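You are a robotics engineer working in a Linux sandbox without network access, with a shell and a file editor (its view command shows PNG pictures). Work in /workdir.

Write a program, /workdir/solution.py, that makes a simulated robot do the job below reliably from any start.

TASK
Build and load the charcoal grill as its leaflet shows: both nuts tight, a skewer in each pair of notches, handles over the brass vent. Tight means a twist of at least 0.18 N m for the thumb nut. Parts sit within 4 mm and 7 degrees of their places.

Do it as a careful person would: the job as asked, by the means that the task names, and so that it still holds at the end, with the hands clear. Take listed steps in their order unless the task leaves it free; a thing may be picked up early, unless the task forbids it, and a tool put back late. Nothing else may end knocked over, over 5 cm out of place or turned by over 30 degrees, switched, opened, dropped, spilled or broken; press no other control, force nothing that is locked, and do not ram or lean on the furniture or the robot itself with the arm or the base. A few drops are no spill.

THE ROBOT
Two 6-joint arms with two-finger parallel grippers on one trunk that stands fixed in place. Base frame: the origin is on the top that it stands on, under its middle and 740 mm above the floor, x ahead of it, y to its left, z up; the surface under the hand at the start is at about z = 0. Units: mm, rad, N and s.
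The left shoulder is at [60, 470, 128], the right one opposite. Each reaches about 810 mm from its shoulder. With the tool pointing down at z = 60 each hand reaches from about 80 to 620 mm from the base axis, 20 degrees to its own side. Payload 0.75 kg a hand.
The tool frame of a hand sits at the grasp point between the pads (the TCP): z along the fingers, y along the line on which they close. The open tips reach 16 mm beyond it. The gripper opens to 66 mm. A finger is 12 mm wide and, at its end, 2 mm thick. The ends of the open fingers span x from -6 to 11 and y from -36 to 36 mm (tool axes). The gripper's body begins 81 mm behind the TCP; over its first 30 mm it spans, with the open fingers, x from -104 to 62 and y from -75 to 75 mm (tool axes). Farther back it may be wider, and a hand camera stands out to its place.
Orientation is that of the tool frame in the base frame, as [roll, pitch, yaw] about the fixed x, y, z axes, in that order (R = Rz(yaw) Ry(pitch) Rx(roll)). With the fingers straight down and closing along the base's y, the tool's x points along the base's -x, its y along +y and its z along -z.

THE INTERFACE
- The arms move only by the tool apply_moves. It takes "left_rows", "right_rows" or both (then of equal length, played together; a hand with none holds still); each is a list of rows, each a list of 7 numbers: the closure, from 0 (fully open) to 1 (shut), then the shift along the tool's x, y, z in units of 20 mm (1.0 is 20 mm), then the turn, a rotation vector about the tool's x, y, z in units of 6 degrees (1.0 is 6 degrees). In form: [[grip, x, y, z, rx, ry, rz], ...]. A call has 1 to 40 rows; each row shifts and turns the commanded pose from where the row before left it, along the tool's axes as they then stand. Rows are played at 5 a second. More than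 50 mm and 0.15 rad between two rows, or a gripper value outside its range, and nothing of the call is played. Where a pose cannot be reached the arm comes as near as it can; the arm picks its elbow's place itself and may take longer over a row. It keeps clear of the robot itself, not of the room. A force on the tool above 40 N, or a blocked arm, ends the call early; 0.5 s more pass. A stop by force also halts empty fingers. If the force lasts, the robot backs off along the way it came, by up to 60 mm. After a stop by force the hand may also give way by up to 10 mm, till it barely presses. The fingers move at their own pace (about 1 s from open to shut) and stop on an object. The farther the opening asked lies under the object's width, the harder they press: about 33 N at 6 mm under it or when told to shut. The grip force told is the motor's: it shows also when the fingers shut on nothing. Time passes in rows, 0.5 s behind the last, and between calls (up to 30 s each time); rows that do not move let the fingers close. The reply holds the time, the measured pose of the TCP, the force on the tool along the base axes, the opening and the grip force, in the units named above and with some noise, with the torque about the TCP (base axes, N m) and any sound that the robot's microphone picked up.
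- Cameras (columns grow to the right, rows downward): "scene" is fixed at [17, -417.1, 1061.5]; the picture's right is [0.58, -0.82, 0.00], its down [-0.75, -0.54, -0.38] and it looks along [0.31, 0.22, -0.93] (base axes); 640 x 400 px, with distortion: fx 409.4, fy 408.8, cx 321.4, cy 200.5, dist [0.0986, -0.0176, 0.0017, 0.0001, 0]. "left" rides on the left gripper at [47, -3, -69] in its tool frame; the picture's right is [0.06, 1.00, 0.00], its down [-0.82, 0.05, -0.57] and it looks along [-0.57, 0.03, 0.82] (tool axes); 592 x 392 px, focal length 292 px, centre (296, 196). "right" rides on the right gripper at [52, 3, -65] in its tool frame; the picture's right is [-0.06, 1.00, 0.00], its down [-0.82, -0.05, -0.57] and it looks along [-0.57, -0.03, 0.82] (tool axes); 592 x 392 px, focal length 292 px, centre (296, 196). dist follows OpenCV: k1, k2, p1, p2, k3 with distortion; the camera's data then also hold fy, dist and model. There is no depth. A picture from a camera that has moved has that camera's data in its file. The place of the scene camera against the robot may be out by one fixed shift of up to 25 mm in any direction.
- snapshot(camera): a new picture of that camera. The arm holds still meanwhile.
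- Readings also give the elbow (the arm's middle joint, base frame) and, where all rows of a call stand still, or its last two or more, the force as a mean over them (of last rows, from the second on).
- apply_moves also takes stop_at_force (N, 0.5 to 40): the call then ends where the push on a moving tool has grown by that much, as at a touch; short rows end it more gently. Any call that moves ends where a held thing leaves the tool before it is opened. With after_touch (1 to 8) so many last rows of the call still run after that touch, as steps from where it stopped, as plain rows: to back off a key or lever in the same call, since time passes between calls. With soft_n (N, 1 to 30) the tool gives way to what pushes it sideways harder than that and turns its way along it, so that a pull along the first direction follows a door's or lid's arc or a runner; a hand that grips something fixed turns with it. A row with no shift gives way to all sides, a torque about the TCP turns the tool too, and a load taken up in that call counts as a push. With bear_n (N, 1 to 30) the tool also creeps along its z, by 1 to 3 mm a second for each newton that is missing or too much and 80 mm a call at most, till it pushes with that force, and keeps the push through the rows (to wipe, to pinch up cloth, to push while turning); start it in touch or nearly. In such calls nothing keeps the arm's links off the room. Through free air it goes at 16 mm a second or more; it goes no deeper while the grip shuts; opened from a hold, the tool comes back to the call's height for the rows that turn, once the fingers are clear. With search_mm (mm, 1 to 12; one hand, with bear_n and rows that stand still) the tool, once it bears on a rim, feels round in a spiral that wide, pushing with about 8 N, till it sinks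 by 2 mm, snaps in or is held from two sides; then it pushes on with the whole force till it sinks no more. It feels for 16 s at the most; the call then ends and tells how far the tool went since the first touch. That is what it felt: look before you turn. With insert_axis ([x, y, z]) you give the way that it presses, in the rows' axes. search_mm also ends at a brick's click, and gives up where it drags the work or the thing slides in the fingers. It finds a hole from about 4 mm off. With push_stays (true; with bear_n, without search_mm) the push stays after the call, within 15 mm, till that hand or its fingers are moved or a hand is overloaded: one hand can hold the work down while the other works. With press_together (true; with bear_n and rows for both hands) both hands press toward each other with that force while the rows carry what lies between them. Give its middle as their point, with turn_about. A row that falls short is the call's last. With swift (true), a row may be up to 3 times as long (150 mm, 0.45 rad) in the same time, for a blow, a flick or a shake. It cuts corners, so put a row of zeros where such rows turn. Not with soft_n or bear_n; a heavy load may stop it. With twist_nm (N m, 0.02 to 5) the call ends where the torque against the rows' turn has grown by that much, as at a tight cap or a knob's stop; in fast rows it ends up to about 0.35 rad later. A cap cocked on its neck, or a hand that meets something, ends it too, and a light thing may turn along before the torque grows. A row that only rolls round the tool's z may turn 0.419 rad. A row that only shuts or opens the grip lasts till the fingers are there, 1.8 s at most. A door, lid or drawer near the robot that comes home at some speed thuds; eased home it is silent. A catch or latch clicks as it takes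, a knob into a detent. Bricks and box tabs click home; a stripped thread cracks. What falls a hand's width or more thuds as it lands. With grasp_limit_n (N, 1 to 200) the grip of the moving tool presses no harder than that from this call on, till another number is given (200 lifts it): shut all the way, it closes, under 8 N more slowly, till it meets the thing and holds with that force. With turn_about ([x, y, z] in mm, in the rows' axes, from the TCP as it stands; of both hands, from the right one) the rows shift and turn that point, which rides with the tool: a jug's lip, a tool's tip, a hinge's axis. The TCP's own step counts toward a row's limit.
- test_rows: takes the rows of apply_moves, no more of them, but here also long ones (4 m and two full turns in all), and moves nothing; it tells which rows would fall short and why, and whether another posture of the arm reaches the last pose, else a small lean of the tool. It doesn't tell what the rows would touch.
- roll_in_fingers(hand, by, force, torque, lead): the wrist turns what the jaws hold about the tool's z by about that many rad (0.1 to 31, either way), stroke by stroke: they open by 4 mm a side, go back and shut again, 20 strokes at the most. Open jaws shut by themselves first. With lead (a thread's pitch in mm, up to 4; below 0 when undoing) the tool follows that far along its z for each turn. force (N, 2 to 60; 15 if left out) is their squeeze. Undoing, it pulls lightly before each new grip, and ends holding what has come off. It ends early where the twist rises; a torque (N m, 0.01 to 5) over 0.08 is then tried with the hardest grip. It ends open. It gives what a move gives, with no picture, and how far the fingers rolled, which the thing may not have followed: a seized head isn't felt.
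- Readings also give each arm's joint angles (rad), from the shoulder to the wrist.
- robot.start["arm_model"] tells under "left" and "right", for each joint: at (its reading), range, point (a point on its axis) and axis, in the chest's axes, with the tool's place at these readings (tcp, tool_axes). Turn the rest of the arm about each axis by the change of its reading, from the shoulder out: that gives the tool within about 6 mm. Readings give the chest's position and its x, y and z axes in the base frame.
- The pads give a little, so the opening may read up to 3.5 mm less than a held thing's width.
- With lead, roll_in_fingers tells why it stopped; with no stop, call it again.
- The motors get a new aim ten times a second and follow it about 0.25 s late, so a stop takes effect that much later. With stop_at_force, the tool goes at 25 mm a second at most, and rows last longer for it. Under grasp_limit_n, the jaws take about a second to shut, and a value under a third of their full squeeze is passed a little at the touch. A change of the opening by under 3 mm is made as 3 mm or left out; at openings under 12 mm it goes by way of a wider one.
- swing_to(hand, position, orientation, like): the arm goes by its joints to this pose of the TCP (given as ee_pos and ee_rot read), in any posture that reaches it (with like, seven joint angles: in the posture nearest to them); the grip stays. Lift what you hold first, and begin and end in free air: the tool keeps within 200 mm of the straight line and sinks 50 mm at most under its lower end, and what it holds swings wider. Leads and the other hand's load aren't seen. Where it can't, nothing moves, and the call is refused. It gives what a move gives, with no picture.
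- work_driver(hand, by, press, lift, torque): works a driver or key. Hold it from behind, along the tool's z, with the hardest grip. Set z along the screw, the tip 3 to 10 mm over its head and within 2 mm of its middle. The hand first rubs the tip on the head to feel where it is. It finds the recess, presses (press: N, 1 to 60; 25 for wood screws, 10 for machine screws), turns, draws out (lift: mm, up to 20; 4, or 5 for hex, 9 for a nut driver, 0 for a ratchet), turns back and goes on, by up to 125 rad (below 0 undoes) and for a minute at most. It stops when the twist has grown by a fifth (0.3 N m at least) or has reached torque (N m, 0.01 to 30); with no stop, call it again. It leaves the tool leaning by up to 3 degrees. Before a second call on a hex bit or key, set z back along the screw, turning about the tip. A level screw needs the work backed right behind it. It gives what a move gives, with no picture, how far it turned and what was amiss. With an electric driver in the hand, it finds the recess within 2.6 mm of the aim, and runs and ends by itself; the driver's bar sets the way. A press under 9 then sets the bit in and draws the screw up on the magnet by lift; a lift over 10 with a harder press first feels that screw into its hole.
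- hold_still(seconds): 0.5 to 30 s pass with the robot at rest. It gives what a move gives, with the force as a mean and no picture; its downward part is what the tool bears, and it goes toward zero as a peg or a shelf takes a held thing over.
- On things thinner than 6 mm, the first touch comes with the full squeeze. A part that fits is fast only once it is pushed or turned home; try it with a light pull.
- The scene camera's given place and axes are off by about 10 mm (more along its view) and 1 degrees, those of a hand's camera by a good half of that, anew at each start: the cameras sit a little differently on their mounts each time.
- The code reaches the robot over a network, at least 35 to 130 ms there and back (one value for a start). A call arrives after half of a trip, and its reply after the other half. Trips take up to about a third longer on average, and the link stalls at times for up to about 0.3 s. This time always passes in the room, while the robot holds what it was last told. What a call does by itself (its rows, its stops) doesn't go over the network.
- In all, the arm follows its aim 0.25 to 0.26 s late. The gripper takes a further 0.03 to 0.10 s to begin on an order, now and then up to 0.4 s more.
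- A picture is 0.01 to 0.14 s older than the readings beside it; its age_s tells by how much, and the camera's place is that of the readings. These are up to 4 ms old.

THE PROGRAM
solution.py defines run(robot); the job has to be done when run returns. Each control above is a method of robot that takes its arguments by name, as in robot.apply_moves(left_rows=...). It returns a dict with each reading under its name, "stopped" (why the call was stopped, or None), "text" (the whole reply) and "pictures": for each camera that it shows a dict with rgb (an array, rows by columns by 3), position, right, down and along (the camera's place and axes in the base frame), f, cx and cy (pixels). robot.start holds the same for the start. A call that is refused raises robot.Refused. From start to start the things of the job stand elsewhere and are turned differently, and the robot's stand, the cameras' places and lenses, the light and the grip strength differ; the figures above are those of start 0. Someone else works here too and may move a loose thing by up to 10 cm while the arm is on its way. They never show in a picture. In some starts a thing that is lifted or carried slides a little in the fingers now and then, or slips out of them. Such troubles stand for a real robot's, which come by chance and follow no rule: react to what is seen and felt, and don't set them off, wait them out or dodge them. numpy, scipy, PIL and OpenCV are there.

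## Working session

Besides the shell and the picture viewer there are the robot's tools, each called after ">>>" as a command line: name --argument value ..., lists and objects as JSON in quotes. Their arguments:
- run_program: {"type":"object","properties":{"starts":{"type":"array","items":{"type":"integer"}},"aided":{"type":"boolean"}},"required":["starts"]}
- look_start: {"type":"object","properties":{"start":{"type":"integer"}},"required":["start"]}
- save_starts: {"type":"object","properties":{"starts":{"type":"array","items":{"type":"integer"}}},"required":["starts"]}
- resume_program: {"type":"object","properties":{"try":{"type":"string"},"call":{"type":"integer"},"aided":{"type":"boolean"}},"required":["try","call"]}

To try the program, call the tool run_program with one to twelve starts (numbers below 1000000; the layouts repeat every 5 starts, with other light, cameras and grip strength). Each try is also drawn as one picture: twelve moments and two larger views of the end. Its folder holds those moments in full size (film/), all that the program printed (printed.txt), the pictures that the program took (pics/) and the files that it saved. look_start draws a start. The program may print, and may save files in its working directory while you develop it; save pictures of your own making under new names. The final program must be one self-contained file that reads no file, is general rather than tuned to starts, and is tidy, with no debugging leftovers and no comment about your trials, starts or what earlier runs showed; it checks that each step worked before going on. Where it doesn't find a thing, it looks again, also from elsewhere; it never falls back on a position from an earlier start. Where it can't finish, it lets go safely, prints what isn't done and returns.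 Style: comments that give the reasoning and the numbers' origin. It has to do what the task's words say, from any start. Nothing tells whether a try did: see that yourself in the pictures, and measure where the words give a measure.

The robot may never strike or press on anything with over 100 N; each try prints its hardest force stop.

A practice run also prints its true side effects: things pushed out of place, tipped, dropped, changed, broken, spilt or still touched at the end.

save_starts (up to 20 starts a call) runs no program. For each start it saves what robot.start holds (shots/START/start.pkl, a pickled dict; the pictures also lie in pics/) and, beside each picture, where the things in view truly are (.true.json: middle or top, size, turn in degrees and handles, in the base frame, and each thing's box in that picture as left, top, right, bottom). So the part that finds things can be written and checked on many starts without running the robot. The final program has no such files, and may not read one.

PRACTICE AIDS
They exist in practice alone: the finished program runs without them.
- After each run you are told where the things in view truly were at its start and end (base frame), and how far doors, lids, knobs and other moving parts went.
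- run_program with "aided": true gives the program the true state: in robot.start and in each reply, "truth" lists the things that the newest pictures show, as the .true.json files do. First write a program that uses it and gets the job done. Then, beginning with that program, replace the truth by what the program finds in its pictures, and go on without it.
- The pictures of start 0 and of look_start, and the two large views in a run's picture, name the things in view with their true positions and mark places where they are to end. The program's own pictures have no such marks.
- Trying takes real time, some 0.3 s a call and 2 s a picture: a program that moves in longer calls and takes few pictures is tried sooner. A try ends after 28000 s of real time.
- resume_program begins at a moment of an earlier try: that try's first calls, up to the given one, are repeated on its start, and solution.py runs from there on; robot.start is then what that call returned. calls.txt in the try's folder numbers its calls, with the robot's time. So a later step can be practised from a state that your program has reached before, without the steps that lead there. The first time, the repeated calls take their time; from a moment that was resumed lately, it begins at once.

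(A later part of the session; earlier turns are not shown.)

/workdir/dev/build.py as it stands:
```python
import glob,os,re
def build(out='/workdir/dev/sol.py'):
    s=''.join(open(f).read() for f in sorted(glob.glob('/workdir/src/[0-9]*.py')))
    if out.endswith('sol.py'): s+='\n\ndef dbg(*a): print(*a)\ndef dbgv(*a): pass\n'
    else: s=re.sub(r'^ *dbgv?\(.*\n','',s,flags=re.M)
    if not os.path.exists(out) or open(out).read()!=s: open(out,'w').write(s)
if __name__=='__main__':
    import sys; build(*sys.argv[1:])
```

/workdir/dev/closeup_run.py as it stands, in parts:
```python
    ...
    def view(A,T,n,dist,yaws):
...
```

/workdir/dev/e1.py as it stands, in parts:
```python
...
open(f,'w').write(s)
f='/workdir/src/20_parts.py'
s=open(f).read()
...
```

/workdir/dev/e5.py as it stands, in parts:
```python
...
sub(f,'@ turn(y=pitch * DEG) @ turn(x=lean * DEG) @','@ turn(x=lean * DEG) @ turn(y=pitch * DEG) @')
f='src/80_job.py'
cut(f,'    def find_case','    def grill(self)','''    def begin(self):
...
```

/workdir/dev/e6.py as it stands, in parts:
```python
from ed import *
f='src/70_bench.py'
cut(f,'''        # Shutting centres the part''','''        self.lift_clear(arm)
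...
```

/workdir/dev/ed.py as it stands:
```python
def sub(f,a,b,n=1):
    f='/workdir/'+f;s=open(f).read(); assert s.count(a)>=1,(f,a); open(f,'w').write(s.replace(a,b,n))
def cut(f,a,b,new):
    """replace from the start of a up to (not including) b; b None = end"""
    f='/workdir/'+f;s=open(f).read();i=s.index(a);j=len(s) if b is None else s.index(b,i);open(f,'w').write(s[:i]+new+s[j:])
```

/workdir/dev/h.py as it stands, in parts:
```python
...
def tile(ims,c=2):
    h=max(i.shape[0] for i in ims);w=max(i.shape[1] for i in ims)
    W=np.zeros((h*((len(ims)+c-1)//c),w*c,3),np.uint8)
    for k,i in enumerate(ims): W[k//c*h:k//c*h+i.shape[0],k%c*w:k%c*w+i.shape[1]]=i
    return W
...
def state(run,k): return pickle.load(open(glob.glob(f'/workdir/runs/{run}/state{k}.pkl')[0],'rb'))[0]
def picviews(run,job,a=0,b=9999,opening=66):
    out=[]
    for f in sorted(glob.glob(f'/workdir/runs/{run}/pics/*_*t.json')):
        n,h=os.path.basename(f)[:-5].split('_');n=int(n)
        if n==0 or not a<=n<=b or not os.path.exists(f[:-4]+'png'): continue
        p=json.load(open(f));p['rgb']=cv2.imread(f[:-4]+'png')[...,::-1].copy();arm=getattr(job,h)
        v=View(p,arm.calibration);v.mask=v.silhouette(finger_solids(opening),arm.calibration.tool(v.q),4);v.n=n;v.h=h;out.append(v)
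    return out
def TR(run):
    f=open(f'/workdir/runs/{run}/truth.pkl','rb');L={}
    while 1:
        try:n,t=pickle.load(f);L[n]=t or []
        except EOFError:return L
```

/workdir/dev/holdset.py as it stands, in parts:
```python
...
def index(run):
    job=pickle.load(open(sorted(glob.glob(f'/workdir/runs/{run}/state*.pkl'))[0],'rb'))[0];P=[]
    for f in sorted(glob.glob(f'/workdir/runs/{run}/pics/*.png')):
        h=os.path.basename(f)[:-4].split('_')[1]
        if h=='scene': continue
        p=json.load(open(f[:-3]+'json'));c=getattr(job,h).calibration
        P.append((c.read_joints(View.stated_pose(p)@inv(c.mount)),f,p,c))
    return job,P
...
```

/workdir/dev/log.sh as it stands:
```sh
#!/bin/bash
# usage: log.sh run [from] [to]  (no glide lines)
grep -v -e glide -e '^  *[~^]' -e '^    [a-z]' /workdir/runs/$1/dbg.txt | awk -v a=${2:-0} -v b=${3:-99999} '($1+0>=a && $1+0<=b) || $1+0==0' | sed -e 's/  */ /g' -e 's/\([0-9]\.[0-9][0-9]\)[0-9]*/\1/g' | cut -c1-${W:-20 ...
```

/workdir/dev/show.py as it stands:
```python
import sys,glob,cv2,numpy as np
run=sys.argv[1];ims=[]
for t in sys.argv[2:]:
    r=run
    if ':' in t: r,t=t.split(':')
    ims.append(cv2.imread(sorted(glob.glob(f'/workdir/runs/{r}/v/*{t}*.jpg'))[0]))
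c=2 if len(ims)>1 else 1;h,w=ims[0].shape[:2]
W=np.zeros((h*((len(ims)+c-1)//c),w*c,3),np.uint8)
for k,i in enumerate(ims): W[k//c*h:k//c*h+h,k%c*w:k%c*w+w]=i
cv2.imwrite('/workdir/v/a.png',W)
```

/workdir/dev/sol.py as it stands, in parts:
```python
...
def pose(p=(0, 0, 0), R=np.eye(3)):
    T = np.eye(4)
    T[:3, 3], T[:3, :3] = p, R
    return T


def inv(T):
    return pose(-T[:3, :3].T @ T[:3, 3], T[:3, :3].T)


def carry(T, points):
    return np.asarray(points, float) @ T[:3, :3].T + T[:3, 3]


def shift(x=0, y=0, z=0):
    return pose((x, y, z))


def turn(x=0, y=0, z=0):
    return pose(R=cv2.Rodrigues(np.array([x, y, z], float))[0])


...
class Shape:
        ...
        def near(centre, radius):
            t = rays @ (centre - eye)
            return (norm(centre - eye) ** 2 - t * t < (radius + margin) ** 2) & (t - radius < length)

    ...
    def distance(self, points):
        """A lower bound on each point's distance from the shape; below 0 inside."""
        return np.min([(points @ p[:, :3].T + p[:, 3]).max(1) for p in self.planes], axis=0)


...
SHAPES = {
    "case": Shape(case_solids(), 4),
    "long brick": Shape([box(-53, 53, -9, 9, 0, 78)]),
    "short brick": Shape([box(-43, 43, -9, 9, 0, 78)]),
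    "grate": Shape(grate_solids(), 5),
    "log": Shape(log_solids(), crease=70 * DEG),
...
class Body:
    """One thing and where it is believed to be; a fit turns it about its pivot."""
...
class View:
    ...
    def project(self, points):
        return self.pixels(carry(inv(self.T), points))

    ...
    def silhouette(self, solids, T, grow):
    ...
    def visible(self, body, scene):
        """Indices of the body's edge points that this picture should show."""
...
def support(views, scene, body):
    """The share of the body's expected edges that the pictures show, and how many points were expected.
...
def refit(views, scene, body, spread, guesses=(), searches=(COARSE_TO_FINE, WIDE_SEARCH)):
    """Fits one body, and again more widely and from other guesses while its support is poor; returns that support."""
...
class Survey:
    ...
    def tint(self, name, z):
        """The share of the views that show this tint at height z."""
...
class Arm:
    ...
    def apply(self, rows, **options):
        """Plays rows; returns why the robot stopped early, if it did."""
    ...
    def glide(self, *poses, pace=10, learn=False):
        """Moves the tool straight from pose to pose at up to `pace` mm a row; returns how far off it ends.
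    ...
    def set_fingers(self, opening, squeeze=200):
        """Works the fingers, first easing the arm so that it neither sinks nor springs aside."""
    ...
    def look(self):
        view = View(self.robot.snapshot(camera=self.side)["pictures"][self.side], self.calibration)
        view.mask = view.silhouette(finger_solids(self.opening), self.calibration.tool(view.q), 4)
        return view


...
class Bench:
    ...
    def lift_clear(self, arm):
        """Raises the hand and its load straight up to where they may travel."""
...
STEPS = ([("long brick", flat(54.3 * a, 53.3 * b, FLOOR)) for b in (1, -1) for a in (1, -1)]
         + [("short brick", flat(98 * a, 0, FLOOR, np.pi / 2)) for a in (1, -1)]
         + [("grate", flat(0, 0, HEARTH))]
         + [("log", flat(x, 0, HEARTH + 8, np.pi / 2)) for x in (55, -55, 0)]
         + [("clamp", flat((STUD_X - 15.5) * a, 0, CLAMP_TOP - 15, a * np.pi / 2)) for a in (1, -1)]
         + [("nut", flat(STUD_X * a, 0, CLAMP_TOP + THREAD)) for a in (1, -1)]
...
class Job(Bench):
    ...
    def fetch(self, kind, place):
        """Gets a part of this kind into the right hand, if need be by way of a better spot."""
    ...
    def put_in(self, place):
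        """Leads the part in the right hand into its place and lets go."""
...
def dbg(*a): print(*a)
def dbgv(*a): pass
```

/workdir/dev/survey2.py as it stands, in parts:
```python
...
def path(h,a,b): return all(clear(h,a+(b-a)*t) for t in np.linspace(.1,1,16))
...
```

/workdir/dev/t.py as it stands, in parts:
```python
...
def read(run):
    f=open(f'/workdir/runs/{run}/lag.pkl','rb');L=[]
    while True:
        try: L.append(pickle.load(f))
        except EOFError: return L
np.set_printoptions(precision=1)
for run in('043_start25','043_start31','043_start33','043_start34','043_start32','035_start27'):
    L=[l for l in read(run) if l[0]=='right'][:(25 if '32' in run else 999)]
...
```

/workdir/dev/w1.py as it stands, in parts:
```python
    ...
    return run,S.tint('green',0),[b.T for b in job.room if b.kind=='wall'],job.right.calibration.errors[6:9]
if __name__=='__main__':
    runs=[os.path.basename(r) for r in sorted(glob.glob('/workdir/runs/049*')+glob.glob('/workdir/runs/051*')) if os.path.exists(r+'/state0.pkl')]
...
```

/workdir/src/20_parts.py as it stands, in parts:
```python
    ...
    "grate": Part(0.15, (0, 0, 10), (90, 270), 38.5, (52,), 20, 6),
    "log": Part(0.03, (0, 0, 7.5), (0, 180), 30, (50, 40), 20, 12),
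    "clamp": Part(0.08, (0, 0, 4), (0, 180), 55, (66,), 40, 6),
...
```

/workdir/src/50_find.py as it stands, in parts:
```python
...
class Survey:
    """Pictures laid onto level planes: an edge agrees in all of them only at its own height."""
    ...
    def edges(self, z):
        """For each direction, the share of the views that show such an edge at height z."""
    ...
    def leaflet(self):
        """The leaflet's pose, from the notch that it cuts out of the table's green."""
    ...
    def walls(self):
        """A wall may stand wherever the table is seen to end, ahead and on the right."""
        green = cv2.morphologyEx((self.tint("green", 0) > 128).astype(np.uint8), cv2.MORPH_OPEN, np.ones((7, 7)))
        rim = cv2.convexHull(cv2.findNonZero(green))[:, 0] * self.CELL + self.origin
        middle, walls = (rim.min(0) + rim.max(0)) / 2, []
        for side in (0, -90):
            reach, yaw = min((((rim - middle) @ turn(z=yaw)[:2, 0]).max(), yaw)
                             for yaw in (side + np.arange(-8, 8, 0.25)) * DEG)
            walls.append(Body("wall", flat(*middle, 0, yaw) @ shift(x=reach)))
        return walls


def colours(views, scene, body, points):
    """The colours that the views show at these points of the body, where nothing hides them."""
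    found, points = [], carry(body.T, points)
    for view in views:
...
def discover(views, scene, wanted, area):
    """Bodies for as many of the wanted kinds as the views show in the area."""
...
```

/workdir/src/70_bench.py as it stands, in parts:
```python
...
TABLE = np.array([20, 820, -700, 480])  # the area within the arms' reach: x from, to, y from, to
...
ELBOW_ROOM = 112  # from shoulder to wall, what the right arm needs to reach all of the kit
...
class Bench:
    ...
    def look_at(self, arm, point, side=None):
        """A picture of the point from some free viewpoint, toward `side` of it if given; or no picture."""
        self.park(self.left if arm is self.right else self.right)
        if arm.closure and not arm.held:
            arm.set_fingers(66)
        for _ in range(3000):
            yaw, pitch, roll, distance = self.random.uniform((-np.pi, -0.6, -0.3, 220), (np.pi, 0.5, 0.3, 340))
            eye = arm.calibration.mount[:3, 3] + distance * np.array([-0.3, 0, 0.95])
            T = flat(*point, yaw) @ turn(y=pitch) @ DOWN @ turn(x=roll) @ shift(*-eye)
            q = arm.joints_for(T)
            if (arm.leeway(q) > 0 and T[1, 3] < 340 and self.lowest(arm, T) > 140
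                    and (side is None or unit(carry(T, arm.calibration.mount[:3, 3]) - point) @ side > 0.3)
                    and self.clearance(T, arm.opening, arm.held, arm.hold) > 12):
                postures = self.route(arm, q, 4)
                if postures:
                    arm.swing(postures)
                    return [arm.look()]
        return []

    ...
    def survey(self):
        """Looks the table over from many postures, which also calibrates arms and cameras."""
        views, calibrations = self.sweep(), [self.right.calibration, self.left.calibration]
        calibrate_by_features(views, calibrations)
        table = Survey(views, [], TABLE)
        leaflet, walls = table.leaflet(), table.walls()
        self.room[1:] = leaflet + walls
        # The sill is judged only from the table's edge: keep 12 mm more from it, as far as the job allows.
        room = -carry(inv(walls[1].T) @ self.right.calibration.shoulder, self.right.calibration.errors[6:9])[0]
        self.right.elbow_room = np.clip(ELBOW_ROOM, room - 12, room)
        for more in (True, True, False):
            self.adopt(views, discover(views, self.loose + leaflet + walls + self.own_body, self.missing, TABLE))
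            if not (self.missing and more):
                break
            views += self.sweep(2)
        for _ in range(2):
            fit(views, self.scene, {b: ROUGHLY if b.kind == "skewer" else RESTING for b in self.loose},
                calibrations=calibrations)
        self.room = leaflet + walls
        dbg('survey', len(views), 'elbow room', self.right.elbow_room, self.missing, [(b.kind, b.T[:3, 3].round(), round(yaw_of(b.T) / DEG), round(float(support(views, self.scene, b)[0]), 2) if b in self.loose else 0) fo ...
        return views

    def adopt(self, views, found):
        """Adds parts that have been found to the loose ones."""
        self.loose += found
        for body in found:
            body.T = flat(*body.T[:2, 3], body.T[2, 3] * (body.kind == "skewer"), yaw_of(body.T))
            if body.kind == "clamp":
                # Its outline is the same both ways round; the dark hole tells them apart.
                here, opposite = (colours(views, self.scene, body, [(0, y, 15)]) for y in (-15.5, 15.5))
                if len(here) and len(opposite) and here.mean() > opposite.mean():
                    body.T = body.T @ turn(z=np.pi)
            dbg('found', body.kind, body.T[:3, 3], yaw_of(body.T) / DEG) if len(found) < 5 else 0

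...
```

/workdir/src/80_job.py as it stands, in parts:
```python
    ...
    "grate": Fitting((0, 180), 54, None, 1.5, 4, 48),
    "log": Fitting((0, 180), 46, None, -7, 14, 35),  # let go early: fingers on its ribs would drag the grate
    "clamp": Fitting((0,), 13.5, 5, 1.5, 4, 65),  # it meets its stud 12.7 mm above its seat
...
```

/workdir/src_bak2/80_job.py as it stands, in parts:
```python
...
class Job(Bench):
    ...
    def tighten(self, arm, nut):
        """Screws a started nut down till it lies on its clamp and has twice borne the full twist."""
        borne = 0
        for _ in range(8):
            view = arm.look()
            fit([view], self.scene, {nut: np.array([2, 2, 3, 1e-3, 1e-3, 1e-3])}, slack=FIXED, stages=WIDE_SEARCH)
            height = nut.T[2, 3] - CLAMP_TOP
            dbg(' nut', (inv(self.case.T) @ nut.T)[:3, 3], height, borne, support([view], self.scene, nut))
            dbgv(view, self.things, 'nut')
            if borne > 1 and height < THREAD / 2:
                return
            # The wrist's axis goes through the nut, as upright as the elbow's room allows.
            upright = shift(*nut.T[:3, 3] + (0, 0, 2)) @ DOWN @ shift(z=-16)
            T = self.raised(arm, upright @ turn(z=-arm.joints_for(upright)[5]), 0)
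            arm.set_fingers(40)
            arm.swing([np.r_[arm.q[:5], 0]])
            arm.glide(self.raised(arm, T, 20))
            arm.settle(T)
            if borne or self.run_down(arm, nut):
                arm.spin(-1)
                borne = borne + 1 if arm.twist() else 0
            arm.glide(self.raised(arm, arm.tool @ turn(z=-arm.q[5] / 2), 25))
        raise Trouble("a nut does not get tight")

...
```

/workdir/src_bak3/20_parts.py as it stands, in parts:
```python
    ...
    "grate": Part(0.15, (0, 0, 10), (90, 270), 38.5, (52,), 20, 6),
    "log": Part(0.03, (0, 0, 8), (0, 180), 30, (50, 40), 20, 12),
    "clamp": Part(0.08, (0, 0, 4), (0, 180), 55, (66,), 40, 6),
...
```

```bash
cd /workdir; sed -n '1,3p' runs/051_start53/calls.txt | cut -c1-300; grep -E "^ *(429|43[0-2])[ :.]" runs/051_start53/calls.txt | cut -c1-400; for s in 53:404:433 50:370:396 39:388:414; do IFS=: read r a b <<<$s; awk -v a=$a -v b=$b '($1>=b-4&&$1<=b) || ($1>=a&&$1<=b&&/ grip /)' runs/051_start$r/dbg.txt | sed 's/  */ /g' | cut -c1-170; done; python dev/show.py 051_start53 0430_hold 0438_placed0 051_start50:0393_hold 051_start50:0401_placed0
```

```text
1 0.8 s swing_to
2 4.2 s apply_moves
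3 5.0 s swing_to
429 879.5 s apply_moves
430 879.5 s snapshot
431 881.0 s apply_moves
432 884.0 s apply_moves
405 grip right 50 [-0. 0.] [0. 0. 8.]
429 glide [-0.2 0.2 0.7] [-0. -0.2 0.2] [-1.6 2.4 -0.6 1.6 0.7 -6.4] [ 0. 1. 1. 0. -1. 1.]
429 lowered 0 0 7.689437557949724 [-0. 0.3 7.7 0. -0. -0. ] 28.6
430 hold log [ 0.1 0.1 1.3 1.2 -0.1 0.1] 0.58 0.89 28.6
432 glide [ 0.2 -0.2 0.2] [ 0.1 -0.2 0.2] [-1.2 1.5 -1.1 4. 1.6 -6. ] [-0. -1. -1. -0. 1. 0.]
371 grip right 40 [-0. 0.] [0. 0. 8.]
392 glide [0.3 0.1 0.1] [-0.2 -0. -0. ] [ 1.3 1. -0.9 -1.5 2.5 2.3] [ 0. 1. 1. -0. -1. 1.]
392 lowered 0 0 7.104169308763396 [ 0.3 0.2 7.1 0. -0. 0. ] 28.5
393 hold log [-0.4 0.2 0.6 0.1 0.5 -0.5] 0.29 0.53 28.5
395 glide [0.4 1.2 1.3] [-0.4 -0.2 -0.2] [-0.5 2.3 1.8 -0.9 3.4 2.7] [ 0. -1. -1. 0. 1. -0.]
388 grip right 50 [-0. 0.] [0. 0. 8.]
410 glide [-0.4 -0.3 -0. ] [ 0. -0. -0.1] [-1.1 1.2 -1.7 1.2 0.3 -0.5] [ 0. 1. 1. 1. -1. -1.]
410 lowered 0 0 6.95305266333618 [-0.4 -0.3 7. -0. -0. 0. ] 28.5
411 hold log [-0. -0. 0. 0. 0. -0.] 0.5 0.65 28.5
413 glide [-0.7 0.2 0.8] [-0.1 0.1 -0.2] [-0.8 2.6 -0.1 -1.9 -1.4 3.1] [ 0. -1. -1. 0. 1. -0.]
```

View /workdir/v/a.png

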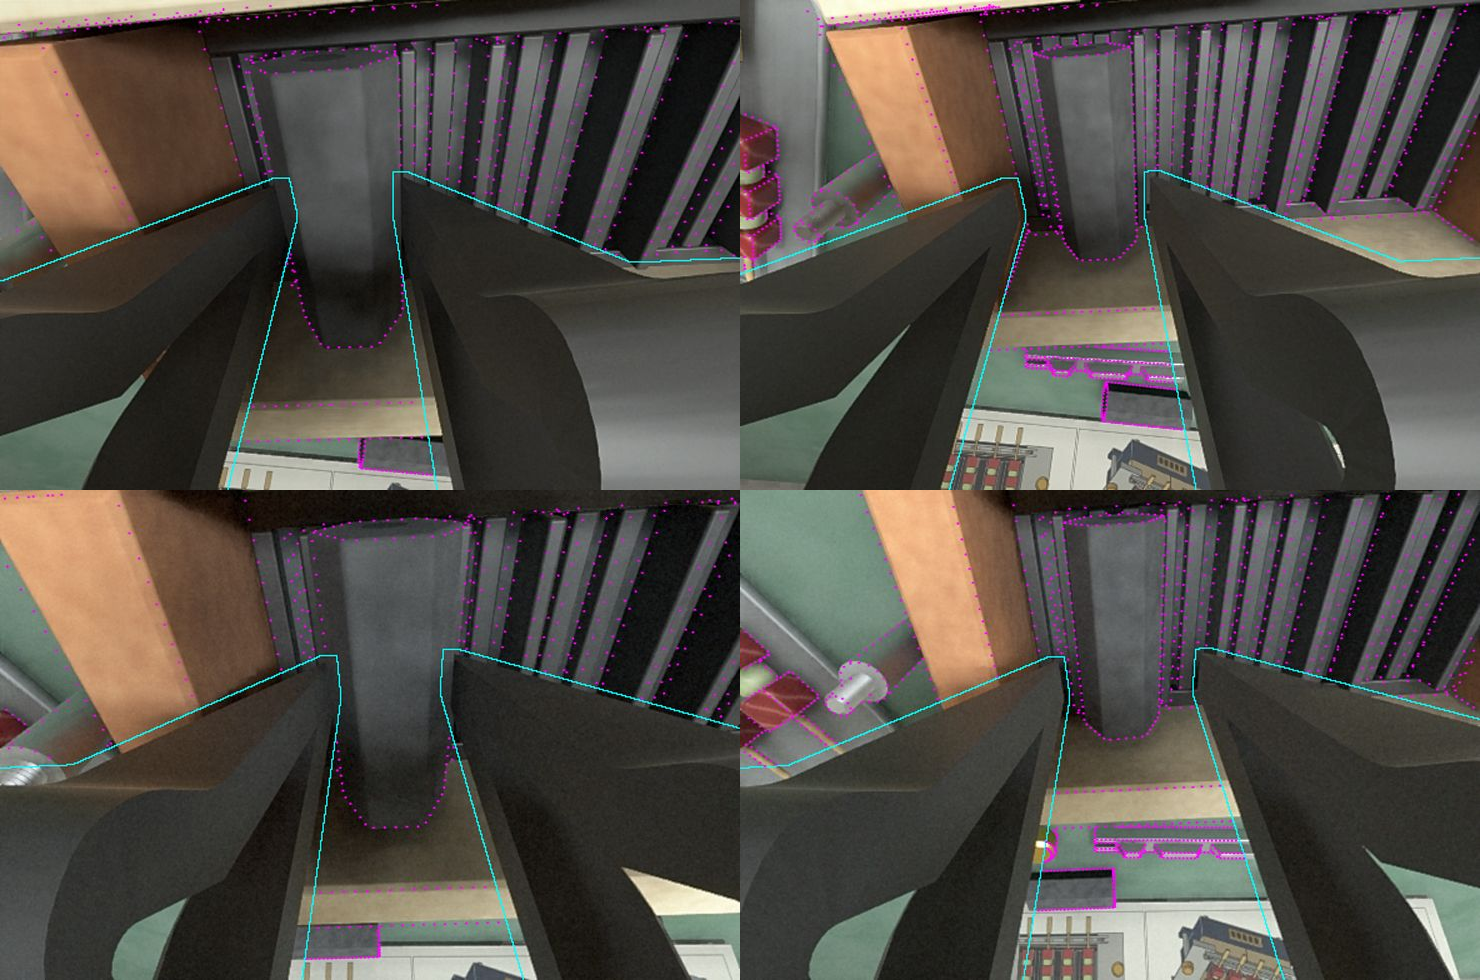

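```bash
cd /workdir; cat > dev/lg2.py <<'E'
import sys;sys.path.insert(0,'/workdir/dev')
from h import *
for r in sorted(glob.glob('/workdir/runs/'+sys.argv[1]+'*')):
    run=os.path.basename(r)
    if not os.path.exists(r+'/state10.pkl'): continue
    L=TR(run);C=state(run,7).case.T;txt=open(r+'/dbg.txt').read().split('== STEP');out=[]
    for k,x in((7,55),(8,-55),(9,0)):
        s=[t for t in txt if t.startswith(f' {k} log')]
        if not s: continue
        s=s[0];n=int(re.findall(r'(\d+) +hold log',s)[-1]);g=re.findall(r'grip right \d+ \[(.*?)\]',s)[-1].split()[0]
        def get(n): return min(([*carry(inv(C),t['centre']),t['tilt']] for t in L[n] if 'log' in t['name']),key=lambda p:np.hypot(p[0]-x,p[1]))
        a,b=np.array(get(n)),np.array(get(min(m for m in L if m>n)))
        out.append(f'p{g:>4} d {b[0]-a[0]:4.1f} {b[1]-a[1]:4.1f} {b[2]-a[2]:3.0f} t{a[3]:.0f}')
    print(run[-2:],' | '.join(out))
E
python dev/lg2.py 049; python dev/lg2.py 051
```

```text
35 p -0. d -1.0  1.0  -5 t1 | p -0. d  0.0  0.0  -5 t1 | p -7. d  0.0 -1.0  -6 t1
36 p -0. d -2.2 -0.6  -5 t1 | p -0. d  0.0 -0.0  -7 t1 | p -0. d -0.8  1.2  -4 t2
37 p -0. d -1.0 -0.1  -6 t0 | p -0. d  0.0 -0.0  -7 t1 | p 25. d  0.0 -0.0  -5 t1
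38 p -0. d  0.3  1.0  -4 t0 | p -0. d  1.0 -0.3  -6 t0 | p 25. d  0.0 -0.0  -6 t1
40 p -0. d -1.0 -0.0  -4 t1 | p -0. d  0.0  0.0  -5 t0 | p -7. d  1.0  0.0  -6 t7
41 p -0. d -2.9  0.6  -5 t1 | p -0. d -1.2 -0.8  -7 t14 | p 25. d -1.0  0.2  -7 t1
42 p -0. d -3.0 -0.4  -6 t6 | p -0. d -1.0 -0.1  -4 t1 | p -0. d -1.0 -0.1  -5 t2
43 p -0. d -1.0  0.3  -4 t0 | p -0. d  1.0 -0.3  -4 t0 | p 15. d  0.3  1.0  -4 t6
39 p -0. d -0.4  3.0  -9 t0 | p -0. d  0.1 -1.0  -9 t0 | p 15. d  0.0 -0.0 -10 t1
45 p -0. d -2.0 -1.0  -9 t0 | p -0. d -0.0  1.0  -8 t120 | p -7. d  0.0 -0.0  -8 t0
46 p -0. d -1.0  0.2 -10 t60 | p -0. d  0.2  1.0 -11 t0 | p 25. d -1.2 -0.8  -9 t6
48 p -0. d  0.3  1.0  -9 t1 | p -0. d  1.9 -0.6  -9 t1 | p 15. d -0.0 -0.0  -9 t0
49 p -0. d -0.3  2.0  -9 t0 | p -0. d  0.0 -0.0  -9 t0 | p 15. d  0.0 -0.0  -9 t0
50 p -0. d -0.0  3.0  -9 t0 | p -0. d  0.0  0.0  -8 t0 | p -7. d  0.0  0.0  -9 t1
51 p -0. d  0.0  0.0 -10 t0 | p -0. d  1.0 -0.2  -9 t0 | p 25. d  0.0  0.0  -8 t0
52 p -0. d  1.0  0.1  -9 t0 | p -0. d  1.0  0.1  -9 t0 | p 25. d  1.1 -0.9  -9 t1
53 p -0. d -1.0  3.5 -10 t0 | p -0. d  1.0 -0.3 -10 t1 | p-25. d -0.0  0.0 -11 t0
54 p -0. d -1.3  1.8  -8 t0 | p -0. d  0.0 -0.0 -10 t0 | p 15. d  0.0 -0.0  -9 t0
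59 p -0. d  0.8  1.1  -8 t0 | p -0. d  0.0 -0.0  -7 t0 | p 15. d  0.0 -0.0  -9 t0
```

```bash
cd /workdir; cp -r src src_bak5; grep "STEP 7" runs/051_start53/dbg.txt; echo "051_start53 7" > dev/resume.txt; cat > dev/patch.py <<'E'
from h import *
def main(job,robot):
    arm=job.right;job.right.elbow_room=114
    def tell(tag):
        v=arm.look();sol.dbgv(v,job.things,tag)
        sol.dbg(tag,'tips',carry(inv(job.case.T)@arm.tool,(2,0,16)),arm.opening,[(t['name'][:9],carry(inv(job.case.T),t['centre']),t['yaw'],t['tilt']) for t in robot.truth if 'long' not in t['name'] and -20<carry(inv(job.case.T),t['centre'])[0] and abs(carry(inv(job.case.T),t['centre'])[1])<30])
    def let_go(arm,opening):
        tell('before');arm.set_fingers(opening);arm.held=None;tell('open')
        arm.glide(shift(z=5)@arm.tool);tell('up5')
        job.lift_clear(arm);tell('up')
    job.let_go=let_go
    job.fetch(*STEPS[7]);job.put_in(STEPS[7][1])
E
```

```text
405 == STEP 7 log t 831.9 real 1224 cpu 72
```

>>> resume_program --try "051_start53" --call 405 --aided true

```text
start 53: the program ran to its end; ended at 893 s after 35 calls; force stops 0; side effects: none; picture: runs/052_start53/film.png
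truly, at the start (base frame, mm): grill case middle [259.0, -138.0, 53.0], turned -72.0 degrees; long firebrick middle [181.0, 43.0, 39.0], turned -3.0 degrees; long firebrick middle [207.0, 135.0, 39.0], turned -1.0 degrees; long firebrick middle [419.0, 71.0, 39.0], turned 5.0 degrees; long firebrick middle [367.0, 128.0, 39.0], turned 7.0 degrees; short firebrick middle [281.0, 189.0, 39.0], turned -3.0 degrees; short firebrick middle [393.0, 193.0, 39.0], turned 5.0 degrees; fire grate middle [533.0, -399.0, 9.0], turned -97.0 degrees; charcoal log middle [492.0, -8.0, 13.0], turned 1.0 degrees; charcoal log middle [495.0, -95.0, 13.0], turned 5.0 degrees; charcoal log middle [507.0, -181.0, 13.0], turned 9.0 degrees; brick clamp middle [273.0, 251.0, 14.0], turned -81.0 degrees; brick clamp middle [457.0, 278.0, 14.0], turned -108.0 degrees; skewer rest middle [382.0, -73.0, 10.0], turned -85.0 degrees; skewer rest middle [448.0, -96.0, 10.0], turned -80.0 degrees; tuna skewer middle [347.0, -354.0, 15.0], turned -101.0 degrees
truly, at the end (base frame, mm): grill case middle [259.0, -138.0, 53.0], turned -72.0 degrees; long firebrick middle [327.0, -172.0, 55.0], turned -72.0 degrees; long firebrick middle [293.0, -70.0, 55.0], turned -72.0 degrees; long firebrick middle [226.0, -205.0, 55.0], turned 109.0 degrees; long firebrick middle [192.0, -103.0, 55.0], turned 109.0 degrees; short firebrick middle [292.0, -230.0, 55.0], turned -162.0 degrees; short firebrick middle [228.0, -45.0, 55.0], turned 19.0 degrees; fire grate middle [259.0, -138.0, 49.0], turned 108.0 degrees; charcoal log middle [492.0, -8.0, 13.0], turned 1.0 degrees; charcoal log middle [495.0, -95.0, 13.0], turned 5.0 degrees; charcoal log middle [277.0, -190.0, 60.0], turned -72.0 degrees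; brick clamp middle [273.0, 251.0, 14.0], turned -81.0 degrees; brick clamp middle [457.0, 278.0, 14.0], turned -108.0 degrees; skewer rest middle [382.0, -73.0, 10.0], turned -85.0 degrees; skewer rest middle [448.0, -96.0, 10.0], turned -80.0 degrees; tuna skewer middle [347.0, -354.0, 15.0], turned -101.0 degrees
```

```bash
cd /workdir; W=330 dev/log.sh 052_start53 420 445; cat dev/patch.py | head -3; ls runs | tail -2
```

```text
422 hold log [ 0. -0. 0. 0. -0. 0.] 0.71 0.66 28.6
422 sight [-0.2 0.9 -0. 0. -0. 0. ] (0.60, 155)
424 hold log [ 0. -0. 0. 0. -0. 0.] 0.59 0.72 28.6
428 led in [-0. -0.4 48.5 -0. -0. 0. ]
432 lowered 0 0 7.29 [-0.2 0.1 7.3 -0. 0. -0. ] 28.6
433 hold log [-0.1 -0.3 1.2 0.8 -0.1 0.1] 0.53 0.75 28.6
434 before tips [54.9 -0.4 64.9] 28.6 [('grill cas', array([-4.7, -1.5, 53. ]), -72.0, 0), ('short fir', array([93. , 1.5, 55. ]), -162.0, 0), ('fire grat', array([-4.7, -1.5, 49. ]), 108.0, 0), ('charcoal ', array([50.3, -0.4, 70. ]), -72.0, 0), ('tuna skew', array([227.9, 15.6, 15. ]), -101.0, 0)]
436 TRUTH differs log [ 277. -190. 60.] yaw -72.0 tilt 0 11
436 open tips [54.7 -0.5 64.8] 34.6 [('grill cas', array([-4.7, -1.5, 53. ]), -72.0, 0), ('short fir', array([93. , 1.5, 55. ]), -162.0, 0), ('fire grat', array([-4.7, -1.5, 49. ]), 108.0, 0), ('charcoal ', array([50.3, -0.4, 60. ]), -72.0, 0), ('tuna skew', array([227.9, 15.6, 15. ]), -101.0, 0)]
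438 up5 tips [54.8 -0.3 69.8] 34.6 [('grill cas', array([-4.7, -1.5, 53. ]), -72.0, 0), ('short fir', array([93. , 1.5, 55. ]), -162.0, 0), ('fire grat', array([-4.7, -1.5, 49. ]), 108.0, 0), ('charcoal ', array([50.3, -0.4, 60. ]), -72.0, 0), ('tuna skew', array([227.9, 15.6, 15. ]), -101.0, 0)]
440 up tips [ 54.8 0.4 100.8] 34.6 [('grill cas', array([-4.7, -1.5, 53. ]), -72.0, 0), ('short fir', array([93. , 1.5, 55. ]), -162.0, 0), ('fire grat', array([-4.7, -1.5, 49. ]), 108.0, 0), ('charcoal ', array([50.3, -0.4, 60. ]), -72.0, 0), ('tuna skew', array([227.9, 15.6, 15. ]), -101.0, 0)]
from h import *
def main(job,robot):
    arm=job.right;job.right.elbow_room=114
051_start59
052_start53
```

```bash
cd /workdir; : > dev/patch.py; cat > dev/falls.py <<'E'
"""collect the search views after each slip"""
import sys;sys.path.insert(0,'/workdir/dev')
from h import *
def case(run,tag,skip=0,n=8):
    job=state(run,tag)
    for b in job.things+job.room+job.own_body: b.shape=SHAPES[b.kind];b.pivot=np.eye(4)
    tags=sorted((os.path.basename(f)[5:-4] for f in glob.glob(f'/workdir/runs/{run}/state*_*.pkl')),key=lambda t:int(t.split('_')[1]))
    sc=sorted(int(os.path.basename(f).split('_')[0]) for f in glob.glob(f'/workdir/runs/{run}/pics/*_scene.png'))[1:]
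    a=sc[tags.index(tag)]
    V=sorted(picviews(run,job,a,a+60+3*skip),key=lambda v:v.n)[skip:skip+n]
    body=job.right.held or job.left.held
    job.loose.remove(body)
    return job,body,V
CASES=[('051_start52','10_584'),('051_start47','1_129'),('051_start45','15_990'),('051_start45','2_293'),('051_start45','7_563'),('051_start45','13_873'),('051_start46','7_368'),('051_start53','12_640'),('049_start43','6_409'),('049_start44','9_486'),('043_start25','19_1027')]
if __name__=='__main__':
    for r in dict(CASES): print(r,[os.path.basename(f)[5:-4] for f in glob.glob(f'/workdir/runs/{r}/state*_*.pkl')])
E
python dev/falls.py; W=150 dev/log.sh 051_start45 989 1060 | head -12
cat > dev/cl.py <<'E'
import sys;sys.path.insert(0,'/workdir/dev')
from h import *
for r in sorted(glob.glob('/workdir/runs/049*')+glob.glob('/workdir/runs/051*')):
    run=os.path.basename(r)
    if not os.path.exists(r+'/state0.pkl'): continue
    job=state(run,0);V=sorted(picviews(run,job,0,150),key=lambda v:v.n)[:30]
    for b in job.things+job.room: b.pivot=np.eye(4)
    o=[]
    for b in job.loose:
        if b.kind=='clamp':
            a=support(V,job.scene,b)[0];b.T=b.T@turn(z=np.pi);c=support(V,job.scene,b)[0];b.T=b.T@turn(z=np.pi);o+=[f'{a:.2f}/{c:.2f}']
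    print(run[-2:],*o,end=' | ')
E
python dev/cl.py
```

```text
051_start52 ['6_400', '10_883', '10_1119', '10_1597', '3_237', '10_1926', '10_2173', '10_584', '10_1692', '10_1363']
051_start47 ['1_589', '2_825', '2_1087', '2_1296', '2_1017', '2_948', '1_321', '1_445', '2_1156', '2_1226', '1_129', '2_767']
051_start45 ['14_990', '15_1492', '13_873', '15_1351', '15_1635', '15_1564', '0_179', '8_563', '15_1210', '15_1706', '2_293', '15_1421', '15_1280']
051_start46 ['7_368', '10_497']
051_start53 ['3_235', '12_640', '7_442']
049_start43 ['3_256', '6_409']
049_start44 ['9_522', '9_486', '9_507', '9_512', '9_527', '9_532', '9_502', '9_517']
043_start25 ['14_870', '9_509', '7_422', '18_1027', '7_403', '3_224']
989 !! apply_moves ['stopped in row 12 (right hand): the held thing left the tool; the commanded pose is now the measured one']
989 TROUBLE a rest slipped out of the fingers
990 TRUTH differs rest [ 349. -200. 7.] yaw -86.0 tilt 90 89
1003 searching ['rest'] [ 340.7 -195.6 86.1]
1003 rest [(0.45, 0.31), (0.47, 0.3), (0.4, 0.29), (0.3, 0.27), (0.23, 0.25)]
1011 searching ['rest'] [ 340.7 -195.6 86.1]
1011 rest [(0.42, 0.36), (0.35, 0.34), (0.35, 0.32), (0.29, 0.32), (0.24, 0.28)]
1043 searching ['rest'] [ 340.7 -195.6 86.1]
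1043 rest [(0.44, 0.41), (0.35, 0.38), (0.37, 0.36), (0.25, 0.35), (0.18, 0.32)]
35 0.84/0.55 0.85/0.62 | 36 0.89/0.63 0.91/0.64 | 37 0.85/0.60 0.87/0.62 | 38 0.93/0.59 0.92/0.62 | 40 0.90/0.57 0.90/0.65 | 41 0.91/0.64 0.86/0.64 | 42 0.87/0.63 0.85/0.62 | 43 0.95/0.61 0.93/0.62 | 44 0.93/0.65 0.91/0.62 | 39 0.83/0.58 0.87/0.59 | 45 0.86/0.63 0.62/0.44 | 46 0.92/0.69 0.90/0.65 | 47 0.87/0.59 0.86/0.58 | 48 0.92/0.60 0.90/0.63 | 49 0.83/0.64 0.84/0.56 | 50 0.92/0.63 0.88/0.59 | 51 0.88/0.66 0.84/0.63 | 52 0.88/0.64 0.64/0.85 | 53 0.93/0.59 0.89/0.56 | 54 0.89/0.63 0.86/0.61 | 59 0.86/0.58 0.80/0.62 | 
```

```bash
cd /workdir/dev; cat > e.py <<'E'
from ed import *
f='src/70_bench.py'
cut(f,'        table = Survey(views, [], TABLE)','        for more in (True','''        self.room[1:2] = Survey(views, [], TABLE).room()
''')
sub(f,'discover(views, self.loose + leaflet + walls + self.own_body, self.missing, TABLE)','discover(views, self.loose + self.room[1:-1] + self.own_body, self.missing, TABLE)')
sub(f,'''        self.room = leaflet + walls
''','''        self.room = Survey(views, [], TABLE).room()
        # The sill is judged only from the table's edge: keep 12 mm more from it, as far as the job allows.
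        room = -carry(inv(self.room[-1].T) @ self.right.calibration.shoulder, self.right.calibration.errors[6:9])[0]
        self.right.elbow_room = np.clip(ELBOW_ROOM, room - 12, room)
''')
sub(f,'''                    return [arm.look()]
        return []''','''                    view = arm.look()
                    if arm.held:
                        view.mask |= view.silhouette(arm.held.shape.solids, arm.held.T, 6)
                    return [view]
        return []''')
cut(f,'            if body.kind == "clamp":\n                # Its outline','            dbg(\'found\'','''            if body.kind == "clamp":  # only its hole and pins show which way round it lies
                others = [b for b in self.scene if b is not body]
                body.T = max(body.T, body.T @ turn(z=np.pi), key=lambda T: support(views, others, Body("clamp", T)))
''')
f='src/50_find.py'
sub(f,'''        return walls

''','''        return walls

    def room(self):
        return self.leaflet() + self.walls()

''')
sub('src/80_job.py','46, None, -7, 14, 35)','46, None, -4, 11, 35)')
sub('src/20_parts.py','(0, 0, 7.5), (0, 180), 30','(0, 0, 8), (0, 180), 30')
E
python e.py; sed -i "s/15_990/14_990/;s/7_563/8_563/;s/19_1027/18_1027/" falls.py
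cat > ff.py <<'E'
from falls import *
def fallen(self,shape,scene,random,count):
    levels=np.arange(0,138,self.LEVEL)
    cell=np.array([self.CELL,self.CELL,self.LEVEL]);origin=np.r_[self.origin,0];top=np.r_[self.size,len(levels)]-1
    def index(points): return tuple(np.clip((points-origin)/cell+0.5,0,top).astype(np.int16).T[::-1])
    volume=np.array([self.edges(z).transpose(1,2,0) for z in levels])
    known=np.zeros(volume.shape[:3],bool)
    known[index(np.vstack([carry(b.T,b.shape.points) for b in scene]))]=True
    volume[ndimage.maximum_filter(known,(3,5,5))]=0
    pick=np.nonzero(~shape.smooth)[0];pick=random.choice(pick,min(len(pick),90),replace=False)
    P,A,Lf,Rt=(a[pick].astype(np.float32) for a in(shape.points-shape.centre,shape.along,shape.left,shape.right))
    def scores(vol,p,R):
        R=R.as_matrix().astype(np.float32)
        pts=P@R.transpose(0,2,1)+p[:,None];al=A@R.transpose(0,2,1)
        w=(np.maximum(R[:,2]@Lf.T,R[:,2]@Rt.T)>0.4)
        bins=(np.arctan2(al[...,1],al[...,0])/np.pi*self.BINS).round().astype(int)%self.BINS
        return (vol[(*index(pts),bins.T)].T*w).sum(1)/(w.sum(1)+5)
    N=60000
    ang=random.uniform((-np.pi,-1.1,-np.pi),(np.pi,1.1,np.pi),(N,3))
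    ang[::2,0]=(ang[::2,0]/(np.pi/2)).round()*np.pi/2;ang[:N//2,1]=0
    R=Rotation.from_euler('xyz',ang)
    p=origin+top*cell*np.c_[random.normal(.5,.12,(N,2)),np.clip(random.uniform(-.7,.8,N),0,1)]
    p[:,2]-=(R.as_matrix()[:,2]@(shape.corners-shape.centre).T).min(1)
    for blur in(5,3,2,1):
        vol=ndimage.maximum_filter(volume,(1,blur,blur,1));vol=ndimage.uniform_filter(vol,(1,blur,blur,1))
        for _ in range(4):
            s=scores(vol,p,R);order=np.argsort(-s)
            _,first=np.unique(np.c_[p[order]/12,np.abs(R[order].as_matrix()[:,2])*3].round(),axis=0,return_index=True)
            best=order[np.sort(first)[:30*blur]]
            result=[(s[i]/255,pose(p[i],R[i].as_matrix())@shift(*-shape.centre)) for i in best[:count]]
            b=np.tile(best,60);d=random.normal(0,1,(len(b),6))*random.uniform(0,2,(len(b),1))*blur;d[:len(best)]=0
            p,R=p[b]+R[b].apply(d[:,:3]*(2,1,1)),R[b]*Rotation.from_rotvec(d[:,3:]/np.hypot(np.roll(shape.high-shape.centre,1),np.roll(shape.high-shape.centre,2)))
    return result
from scipy import ndimage
ims=[]
for run,tag,*skip in CASES+[('051_start52','10_883',0,8)][:0]:
    job,body,V=case(run,tag,*skip);near=body.T[:3,3];t0=time.time()
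    area=np.repeat(near[:2],2)+(100+body.shape.radius)*np.array([-1,1,-1,1])
    S=Survey(V,[],area);out=[]
    for s,T in fallen(S,body.shape,job.things,np.random.default_rng(0),6):
        b=Body(body.kind,T);sh=refit(V,job.scene,b,np.repeat((5,.1),3),[],[COARSE_TO_FINE]);out.append((round(sh,2),round(s,2),b))
    sh,s,b=max(out,key=lambda o:o[0])
    print(run[-2:],body.kind,carry(b.T,b.shape.centre).round(),'tilt',round(np.arccos(b.T[2,2])/DEG),[(float(a),float(c)) for a,c,_ in out],round(time.time()-t0),flush=True)
E
python ff.py
```

```text
52 clamp [ 335. -163.   46.] tilt 86 [(0.33, 0.58), (0.34, 0.58), (0.35, 0.57), (0.34, 0.57), (0.33, 0.57), (0.33, 0.57)] 5
47 long brick [184.  46.   8.] tilt 90 [(0.92, 0.77), (0.92, 0.75), (0.92, 0.7), (0.9, 0.7), (0.91, 0.68), (0.91, 0.67)] 5
45 rest [ 352. -202.    7.] tilt 89 [(0.85, 0.54), (0.84, 0.54), (0.84, 0.54), (0.85, 0.52), (0.84, 0.51), (0.57, 0.5)] 6
45 long brick [160.  -4.  39.] tilt 7 [(0.46, 0.64), (0.46, 0.63), (0.5, 0.63), (0.46, 0.63), (0.45, 0.63), (0.45, 0.62)] 5
45 log [ 421. -122.   79.] tilt 143 [(0.12, 0.56), (0.11, 0.56), (0.12, 0.56), (0.12, 0.55), (0.12, 0.55), (0.14, 0.55)] 3
45 nut [ 432. -263.    9.] tilt 1 [(0.78, 0.68), (0.78, 0.68), (0.34, 0.68), (0.78, 0.67), (0.78, 0.66), (0.77, 0.66)] 4
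46 log [ 596. -228.    7.] tilt 42 [(0.61, 0.59), (0.61, 0.59), (0.64, 0.58), (0.74, 0.58), (0.67, 0.58), (0.67, 0.58)] 4
53 nut [ 426. -258.    9.] tilt 1 [(0.79, 0.7), (0.79, 0.7), (0.79, 0.69), (0.79, 0.69), (0.79, 0.69), (0.81, 0.69)] 3
43 grate [ 533. -406.    9.] tilt 0 [(0.65, 0.59), (0.62, 0.57), (0.62, 0.57), (0.65, 0.56), (0.36, 0.56), (0.36, 0.56)] 6
44 log [445. -55.   1.] tilt 122 [(0.19, 0.7), (0.19, 0.7), (0.24, 0.7), (0.26, 0.7), (0.26, 0.7), (0.2, 0.69)] 3
25 skewer [ 269. -484.   15.] tilt 2 [(0.75, 0.46), (0.75, 0.46), (0.72, 0.46), (0.75, 0.45), (0.75, 0.45), (0.68, 0.45)] 5
```

```bash
cd /workdir/dev; cat > ff.py <<'E'
from falls import *
from scipy import ndimage
def fallen(self,shape,scene,random,count,true=None):
    levels=np.arange(0,138,self.LEVEL)
    cell=np.array([self.CELL,self.CELL,self.LEVEL]);origin=np.r_[self.origin,0];top=np.r_[self.size,len(levels)]-1
    def index(points): return tuple(np.clip((points-origin)/cell+0.5,0,top).astype(np.int16).T[::-1])
    volume=np.array([self.edges(z).transpose(1,2,0) for z in levels])
    volume=(255*(np.arange(256)/255)**POW).astype(np.uint8)[volume]
    pick=np.nonzero(~shape.smooth)[0];pick=random.choice(pick,min(len(pick),120),replace=False)
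    P,A,Lf,Rt=(a[pick].astype(np.float32) for a in(shape.points-shape.centre,shape.along,shape.left,shape.right))
    def scores(vol,p,R):
        R=R.as_matrix().astype(np.float32)
        pts=P@R.transpose(0,2,1)+p[:,None];al=A@R.transpose(0,2,1)
        w=(np.maximum(R[:,2]@Lf.T,R[:,2]@Rt.T)>0.4)
        bins=(np.arctan2(al[...,1],al[...,0])/np.pi*self.BINS).round().astype(int)%self.BINS
        return (vol[(*index(pts),bins.T)].T*w).sum(1)/(w.sum(1)+5)
    N=60000
    ang=random.uniform((-np.pi,-1.1,-np.pi),(np.pi,1.1,np.pi),(N,3))
    ang[::2,0]=(ang[::2,0]/(np.pi/2)).round()*np.pi/2;ang[:N//2,1]=0
    R=Rotation.from_euler('xyz',ang)
    p=origin+top*cell*np.c_[random.normal(.5,.12,(N,2)),np.clip(random.uniform(-.7,.8,N),0,1)]
    p[:,2]-=(R.as_matrix()[:,2]@(shape.corners-shape.centre).T).min(1)
    for blur in(5,3,2,1):
        vol=ndimage.maximum_filter(volume,(1,blur,blur,1));vol=ndimage.uniform_filter(vol,(1,blur,blur,1))
        for _ in range(4):
            s=scores(vol,p,R);best=[];key=np.c_[p,shape.radius*np.abs(R.as_matrix().reshape(-1,9))/2];left=np.argsort(-s)[:6000]
            while len(left) and len(best)<30*blur:
                best.append(left[0]);left=left[norm(key[left]-key[left[0]],axis=1)>14]
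            result=[(s[i]/255,pose(p[i],R[i].as_matrix())@shift(*-shape.centre)) for i in best[:count]]
            b=np.tile(best,50);d=random.normal(0,1,(len(b),6))*random.uniform(0,2,(len(b),1))*blur;d[:len(best)]=0
            p,R=p[b]+R[b].apply(d[:,:3]*(2,1,1)),R[b]*Rotation.from_rotvec(d[:,3:]/np.hypot(np.roll(shape.high-shape.centre,1),np.roll(shape.high-shape.centre,2)))
    return result
POW=float(sys.argv[1])
def blot(v,scene):
    for b in scene:
        for u in v.project(carry(b.T,b.shape.points[v.visible(b,scene)])): cv2.circle(v.mask,tuple(int(x) for x in u),2,1,-1)
for run,tag,*skip in CASES:
    job,body,V=case(run,tag,*skip);near=body.T[:3,3];t0=time.time()
    area=np.repeat(near[:2],2)+(100+body.shape.radius)*np.array([-1,1,-1,1]);out=[]
    for known in (job.things+job.room+job.own_body,job.loose+job.room+job.own_body):
      S=Survey(V,known,area)
      for s,T in fallen(S,body.shape,job.things,np.random.default_rng(0),6):
        b=Body(body.kind,T);sh=refit(V,job.scene,b,np.repeat((5,.1),3),[],[COARSE_TO_FINE]);out.append((round(sh,2),round(s,2),b))
      break
    sh,s,b=max(out,key=lambda o:o[0])
    print(run[-2:],body.kind,carry(b.T,b.shape.centre).round(),'tilt',round(np.arccos(b.T[2,2])/DEG),' '.join(f'{a}/{c}' for a,c,_ in out),round(time.time()-t0),flush=True)
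E
python ff.py 3
```

```text
52 clamp [ 199. -102.   71.] tilt 69 0.16/0.28 0.27/0.26 0.2/0.26 0.1/0.25 0.09/0.25 0.11/0.24 5
47 long brick [184.  46.   8.] tilt 90 0.92/0.6 0.27/0.31 0.24/0.31 0.23/0.3 0.92/0.3 0.9/0.3 5
45 rest [ 352. -202.    7.] tilt 89 0.84/0.33 0.38/0.33 0.42/0.33 0.53/0.31 0.4/0.31 0.85/0.31 6
45 long brick [160.   0.  38.] tilt 0 0.37/0.36 0.7/0.36 0.24/0.29 0.31/0.28 0.29/0.27 0.29/0.27 5
45 log [374. -60. -14.] tilt 13 0.06/0.16 0.05/0.16 0.05/0.16 0.07/0.15 0.07/0.15 0.06/0.15 3
45 nut [ 432. -263.    9.] tilt 0 0.75/0.36 0.18/0.27 0.22/0.27 0.22/0.26 0.43/0.26 0.22/0.26 3
46 log [ 486. -366.   28.] tilt 46 0.05/0.21 0.11/0.21 0.06/0.21 0.05/0.2 0.12/0.2 0.06/0.2 3
53 nut [ 273. -279.  -48.] tilt 90 0.09/0.4 0.06/0.4 0.08/0.4 0.06/0.4 0.05/0.4 0.03/0.4 3
43 grate [ 533. -406.    9.] tilt 0 0.66/0.25 0.29/0.25 0.38/0.24 0.25/0.23 0.38/0.23 0.43/0.23 6
44 log [445. -27.   1.] tilt 50 0.2/0.28 0.21/0.27 0.16/0.27 0.18/0.26 0.19/0.26 0.19/0.26 3
25 skewer [ 269. -484.   16.] tilt 91 0.44/0.18 0.13/0.18 0.16/0.17 0.07/0.16 0.06/0.16 0.13/0.16 5
```

```bash
cd /workdir/dev; python - <<'E'
import re
s=open('ff.py').read()
s=s.replace("""    volume=(255*(np.arange(256)/255)**POW).astype(np.uint8)[volume]
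""","""    volume=(255*(np.arange(256)/255)**POW).astype(np.uint8)[volume]
    tinted=np.array([self.tint(TINT.get(KIND,'grey'),z) for z in levels])
    known=np.zeros(volume.shape[:3],bool)
    known[index(np.vstack([carry(b.T,b.shape.points) for b in scene]))]=True
    volume[ndimage.maximum_filter(known,(3,5,5))]=0
    for b in scene:
        inside=random.uniform(b.shape.low,b.shape.high,(int(np.prod(b.shape.high-b.shape.low)/4),3))
        tinted[index(carry(b.T,inside[b.shape.distance(inside)<0]))]=0
""")
s=s.replace("/(w.sum(1)+5)\n","/(w.sum(1)+5)*(tinted[index(0.7*pts[:,:20]+0.3*p[:,None])].mean(0)/255)**2\n")
s=s[:s.index('def blot')]+'''for run,tag,*skip in CASES:
    job,body,V=case(run,tag,*skip);near=body.T[:3,3];t0=time.time();KIND=body.kind
    area=np.repeat(near[:2],2)+(70+body.shape.radius)*np.array([-1,1,-1,1]);out=[]
    S=Survey(V,job.loose+job.room+job.own_body,area)
    for s,T in fallen(S,body.shape,job.things,np.random.default_rng(0),25):
        b=Body(body.kind,T);sh=refit(V,job.scene,b,np.repeat((5,.1),3),[],[COARSE_TO_FINE]);out.append((round(sh,2),round(s,2),b))
    k=np.argmax([o[0] for o in out]);sh,s,b=out[k]
    print(run[-2:],body.kind,near.round(),carry(b.T,b.shape.centre).round(),'tilt',round(np.arccos(b.T[2,2])/DEG),k,sh,s,':',' '.join(f'{a}/{c}' for a,c,_ in out[:5]),round(time.time()-t0),flush=True)
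'''
open('ff.py','w').write(s)
E
python ff.py 2
```

```text
52 clamp [ 225. -110.  131.] [216. -94.  96.] tilt 1 0 0.89 0.42 : 0.89/0.42 0.23/0.28 0.38/0.27 0.33/0.26 0.3/0.25 9
47 long brick [182.  -0.  90.] [184.  46.   8.] tilt 90 8 0.93 0.33 : 0.92/0.65 0.9/0.43 0.9/0.39 0.91/0.36 0.6/0.35 9
45 rest [ 341. -196.   86.] [ 352. -202.    7.] tilt 89 1 0.85 0.33 : 0.84/0.34 0.85/0.33 0.42/0.28 0.56/0.28 0.46/0.28 10
45 long brick [159.   2.  46.] [160.   1.  38.] tilt 180 14 0.71 0.27 : 0.7/0.45 0.34/0.44 0.3/0.36 0.33/0.36 0.31/0.35 9
45 log [ 424. -179.  103.] [ 506. -233.   15.] tilt 42 17 0.68 0.09 : 0.26/0.12 0.26/0.12 0.25/0.12 0.43/0.12 0.33/0.12 5
45 nut [ 433. -263.   46.] [ 432. -263.    9.] tilt 0 0 0.76 0.28 : 0.76/0.28 0.61/0.14 0.19/0.12 0.08/0.11 0.61/0.11 6
46 log [ 514. -249.   76.] [ 495. -254.   14.] tilt 59 2 0.62 0.13 : 0.48/0.14 0.61/0.14 0.62/0.13 0.18/0.13 0.21/0.11 5
53 nut [ 422. -262.   85.] [ 426. -258.    9.] tilt 1 0 0.79 0.27 : 0.79/0.27 0.79/0.24 0.59/0.14 0.18/0.12 0.15/0.12 5
43 grate [ 534. -405.   90.] [ 530. -421.   -1.] tilt 177 8 0.42 0.23 : 0.39/0.25 0.33/0.25 0.36/0.24 0.28/0.24 0.37/0.24 11
44 log [491. -29.  47.] [463. -42.  13.] tilt 122 0 0.8 0.29 : 0.8/0.29 0.7/0.29 0.8/0.26 0.41/0.18 0.44/0.18 5
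25 skewer [ 308. -470.   93.] [ 270. -485.   13.] tilt 93 0 0.35 0.08 : 0.35/0.08 0.27/0.08 0.26/0.07 0.31/0.06 0.28/0.06 8
```

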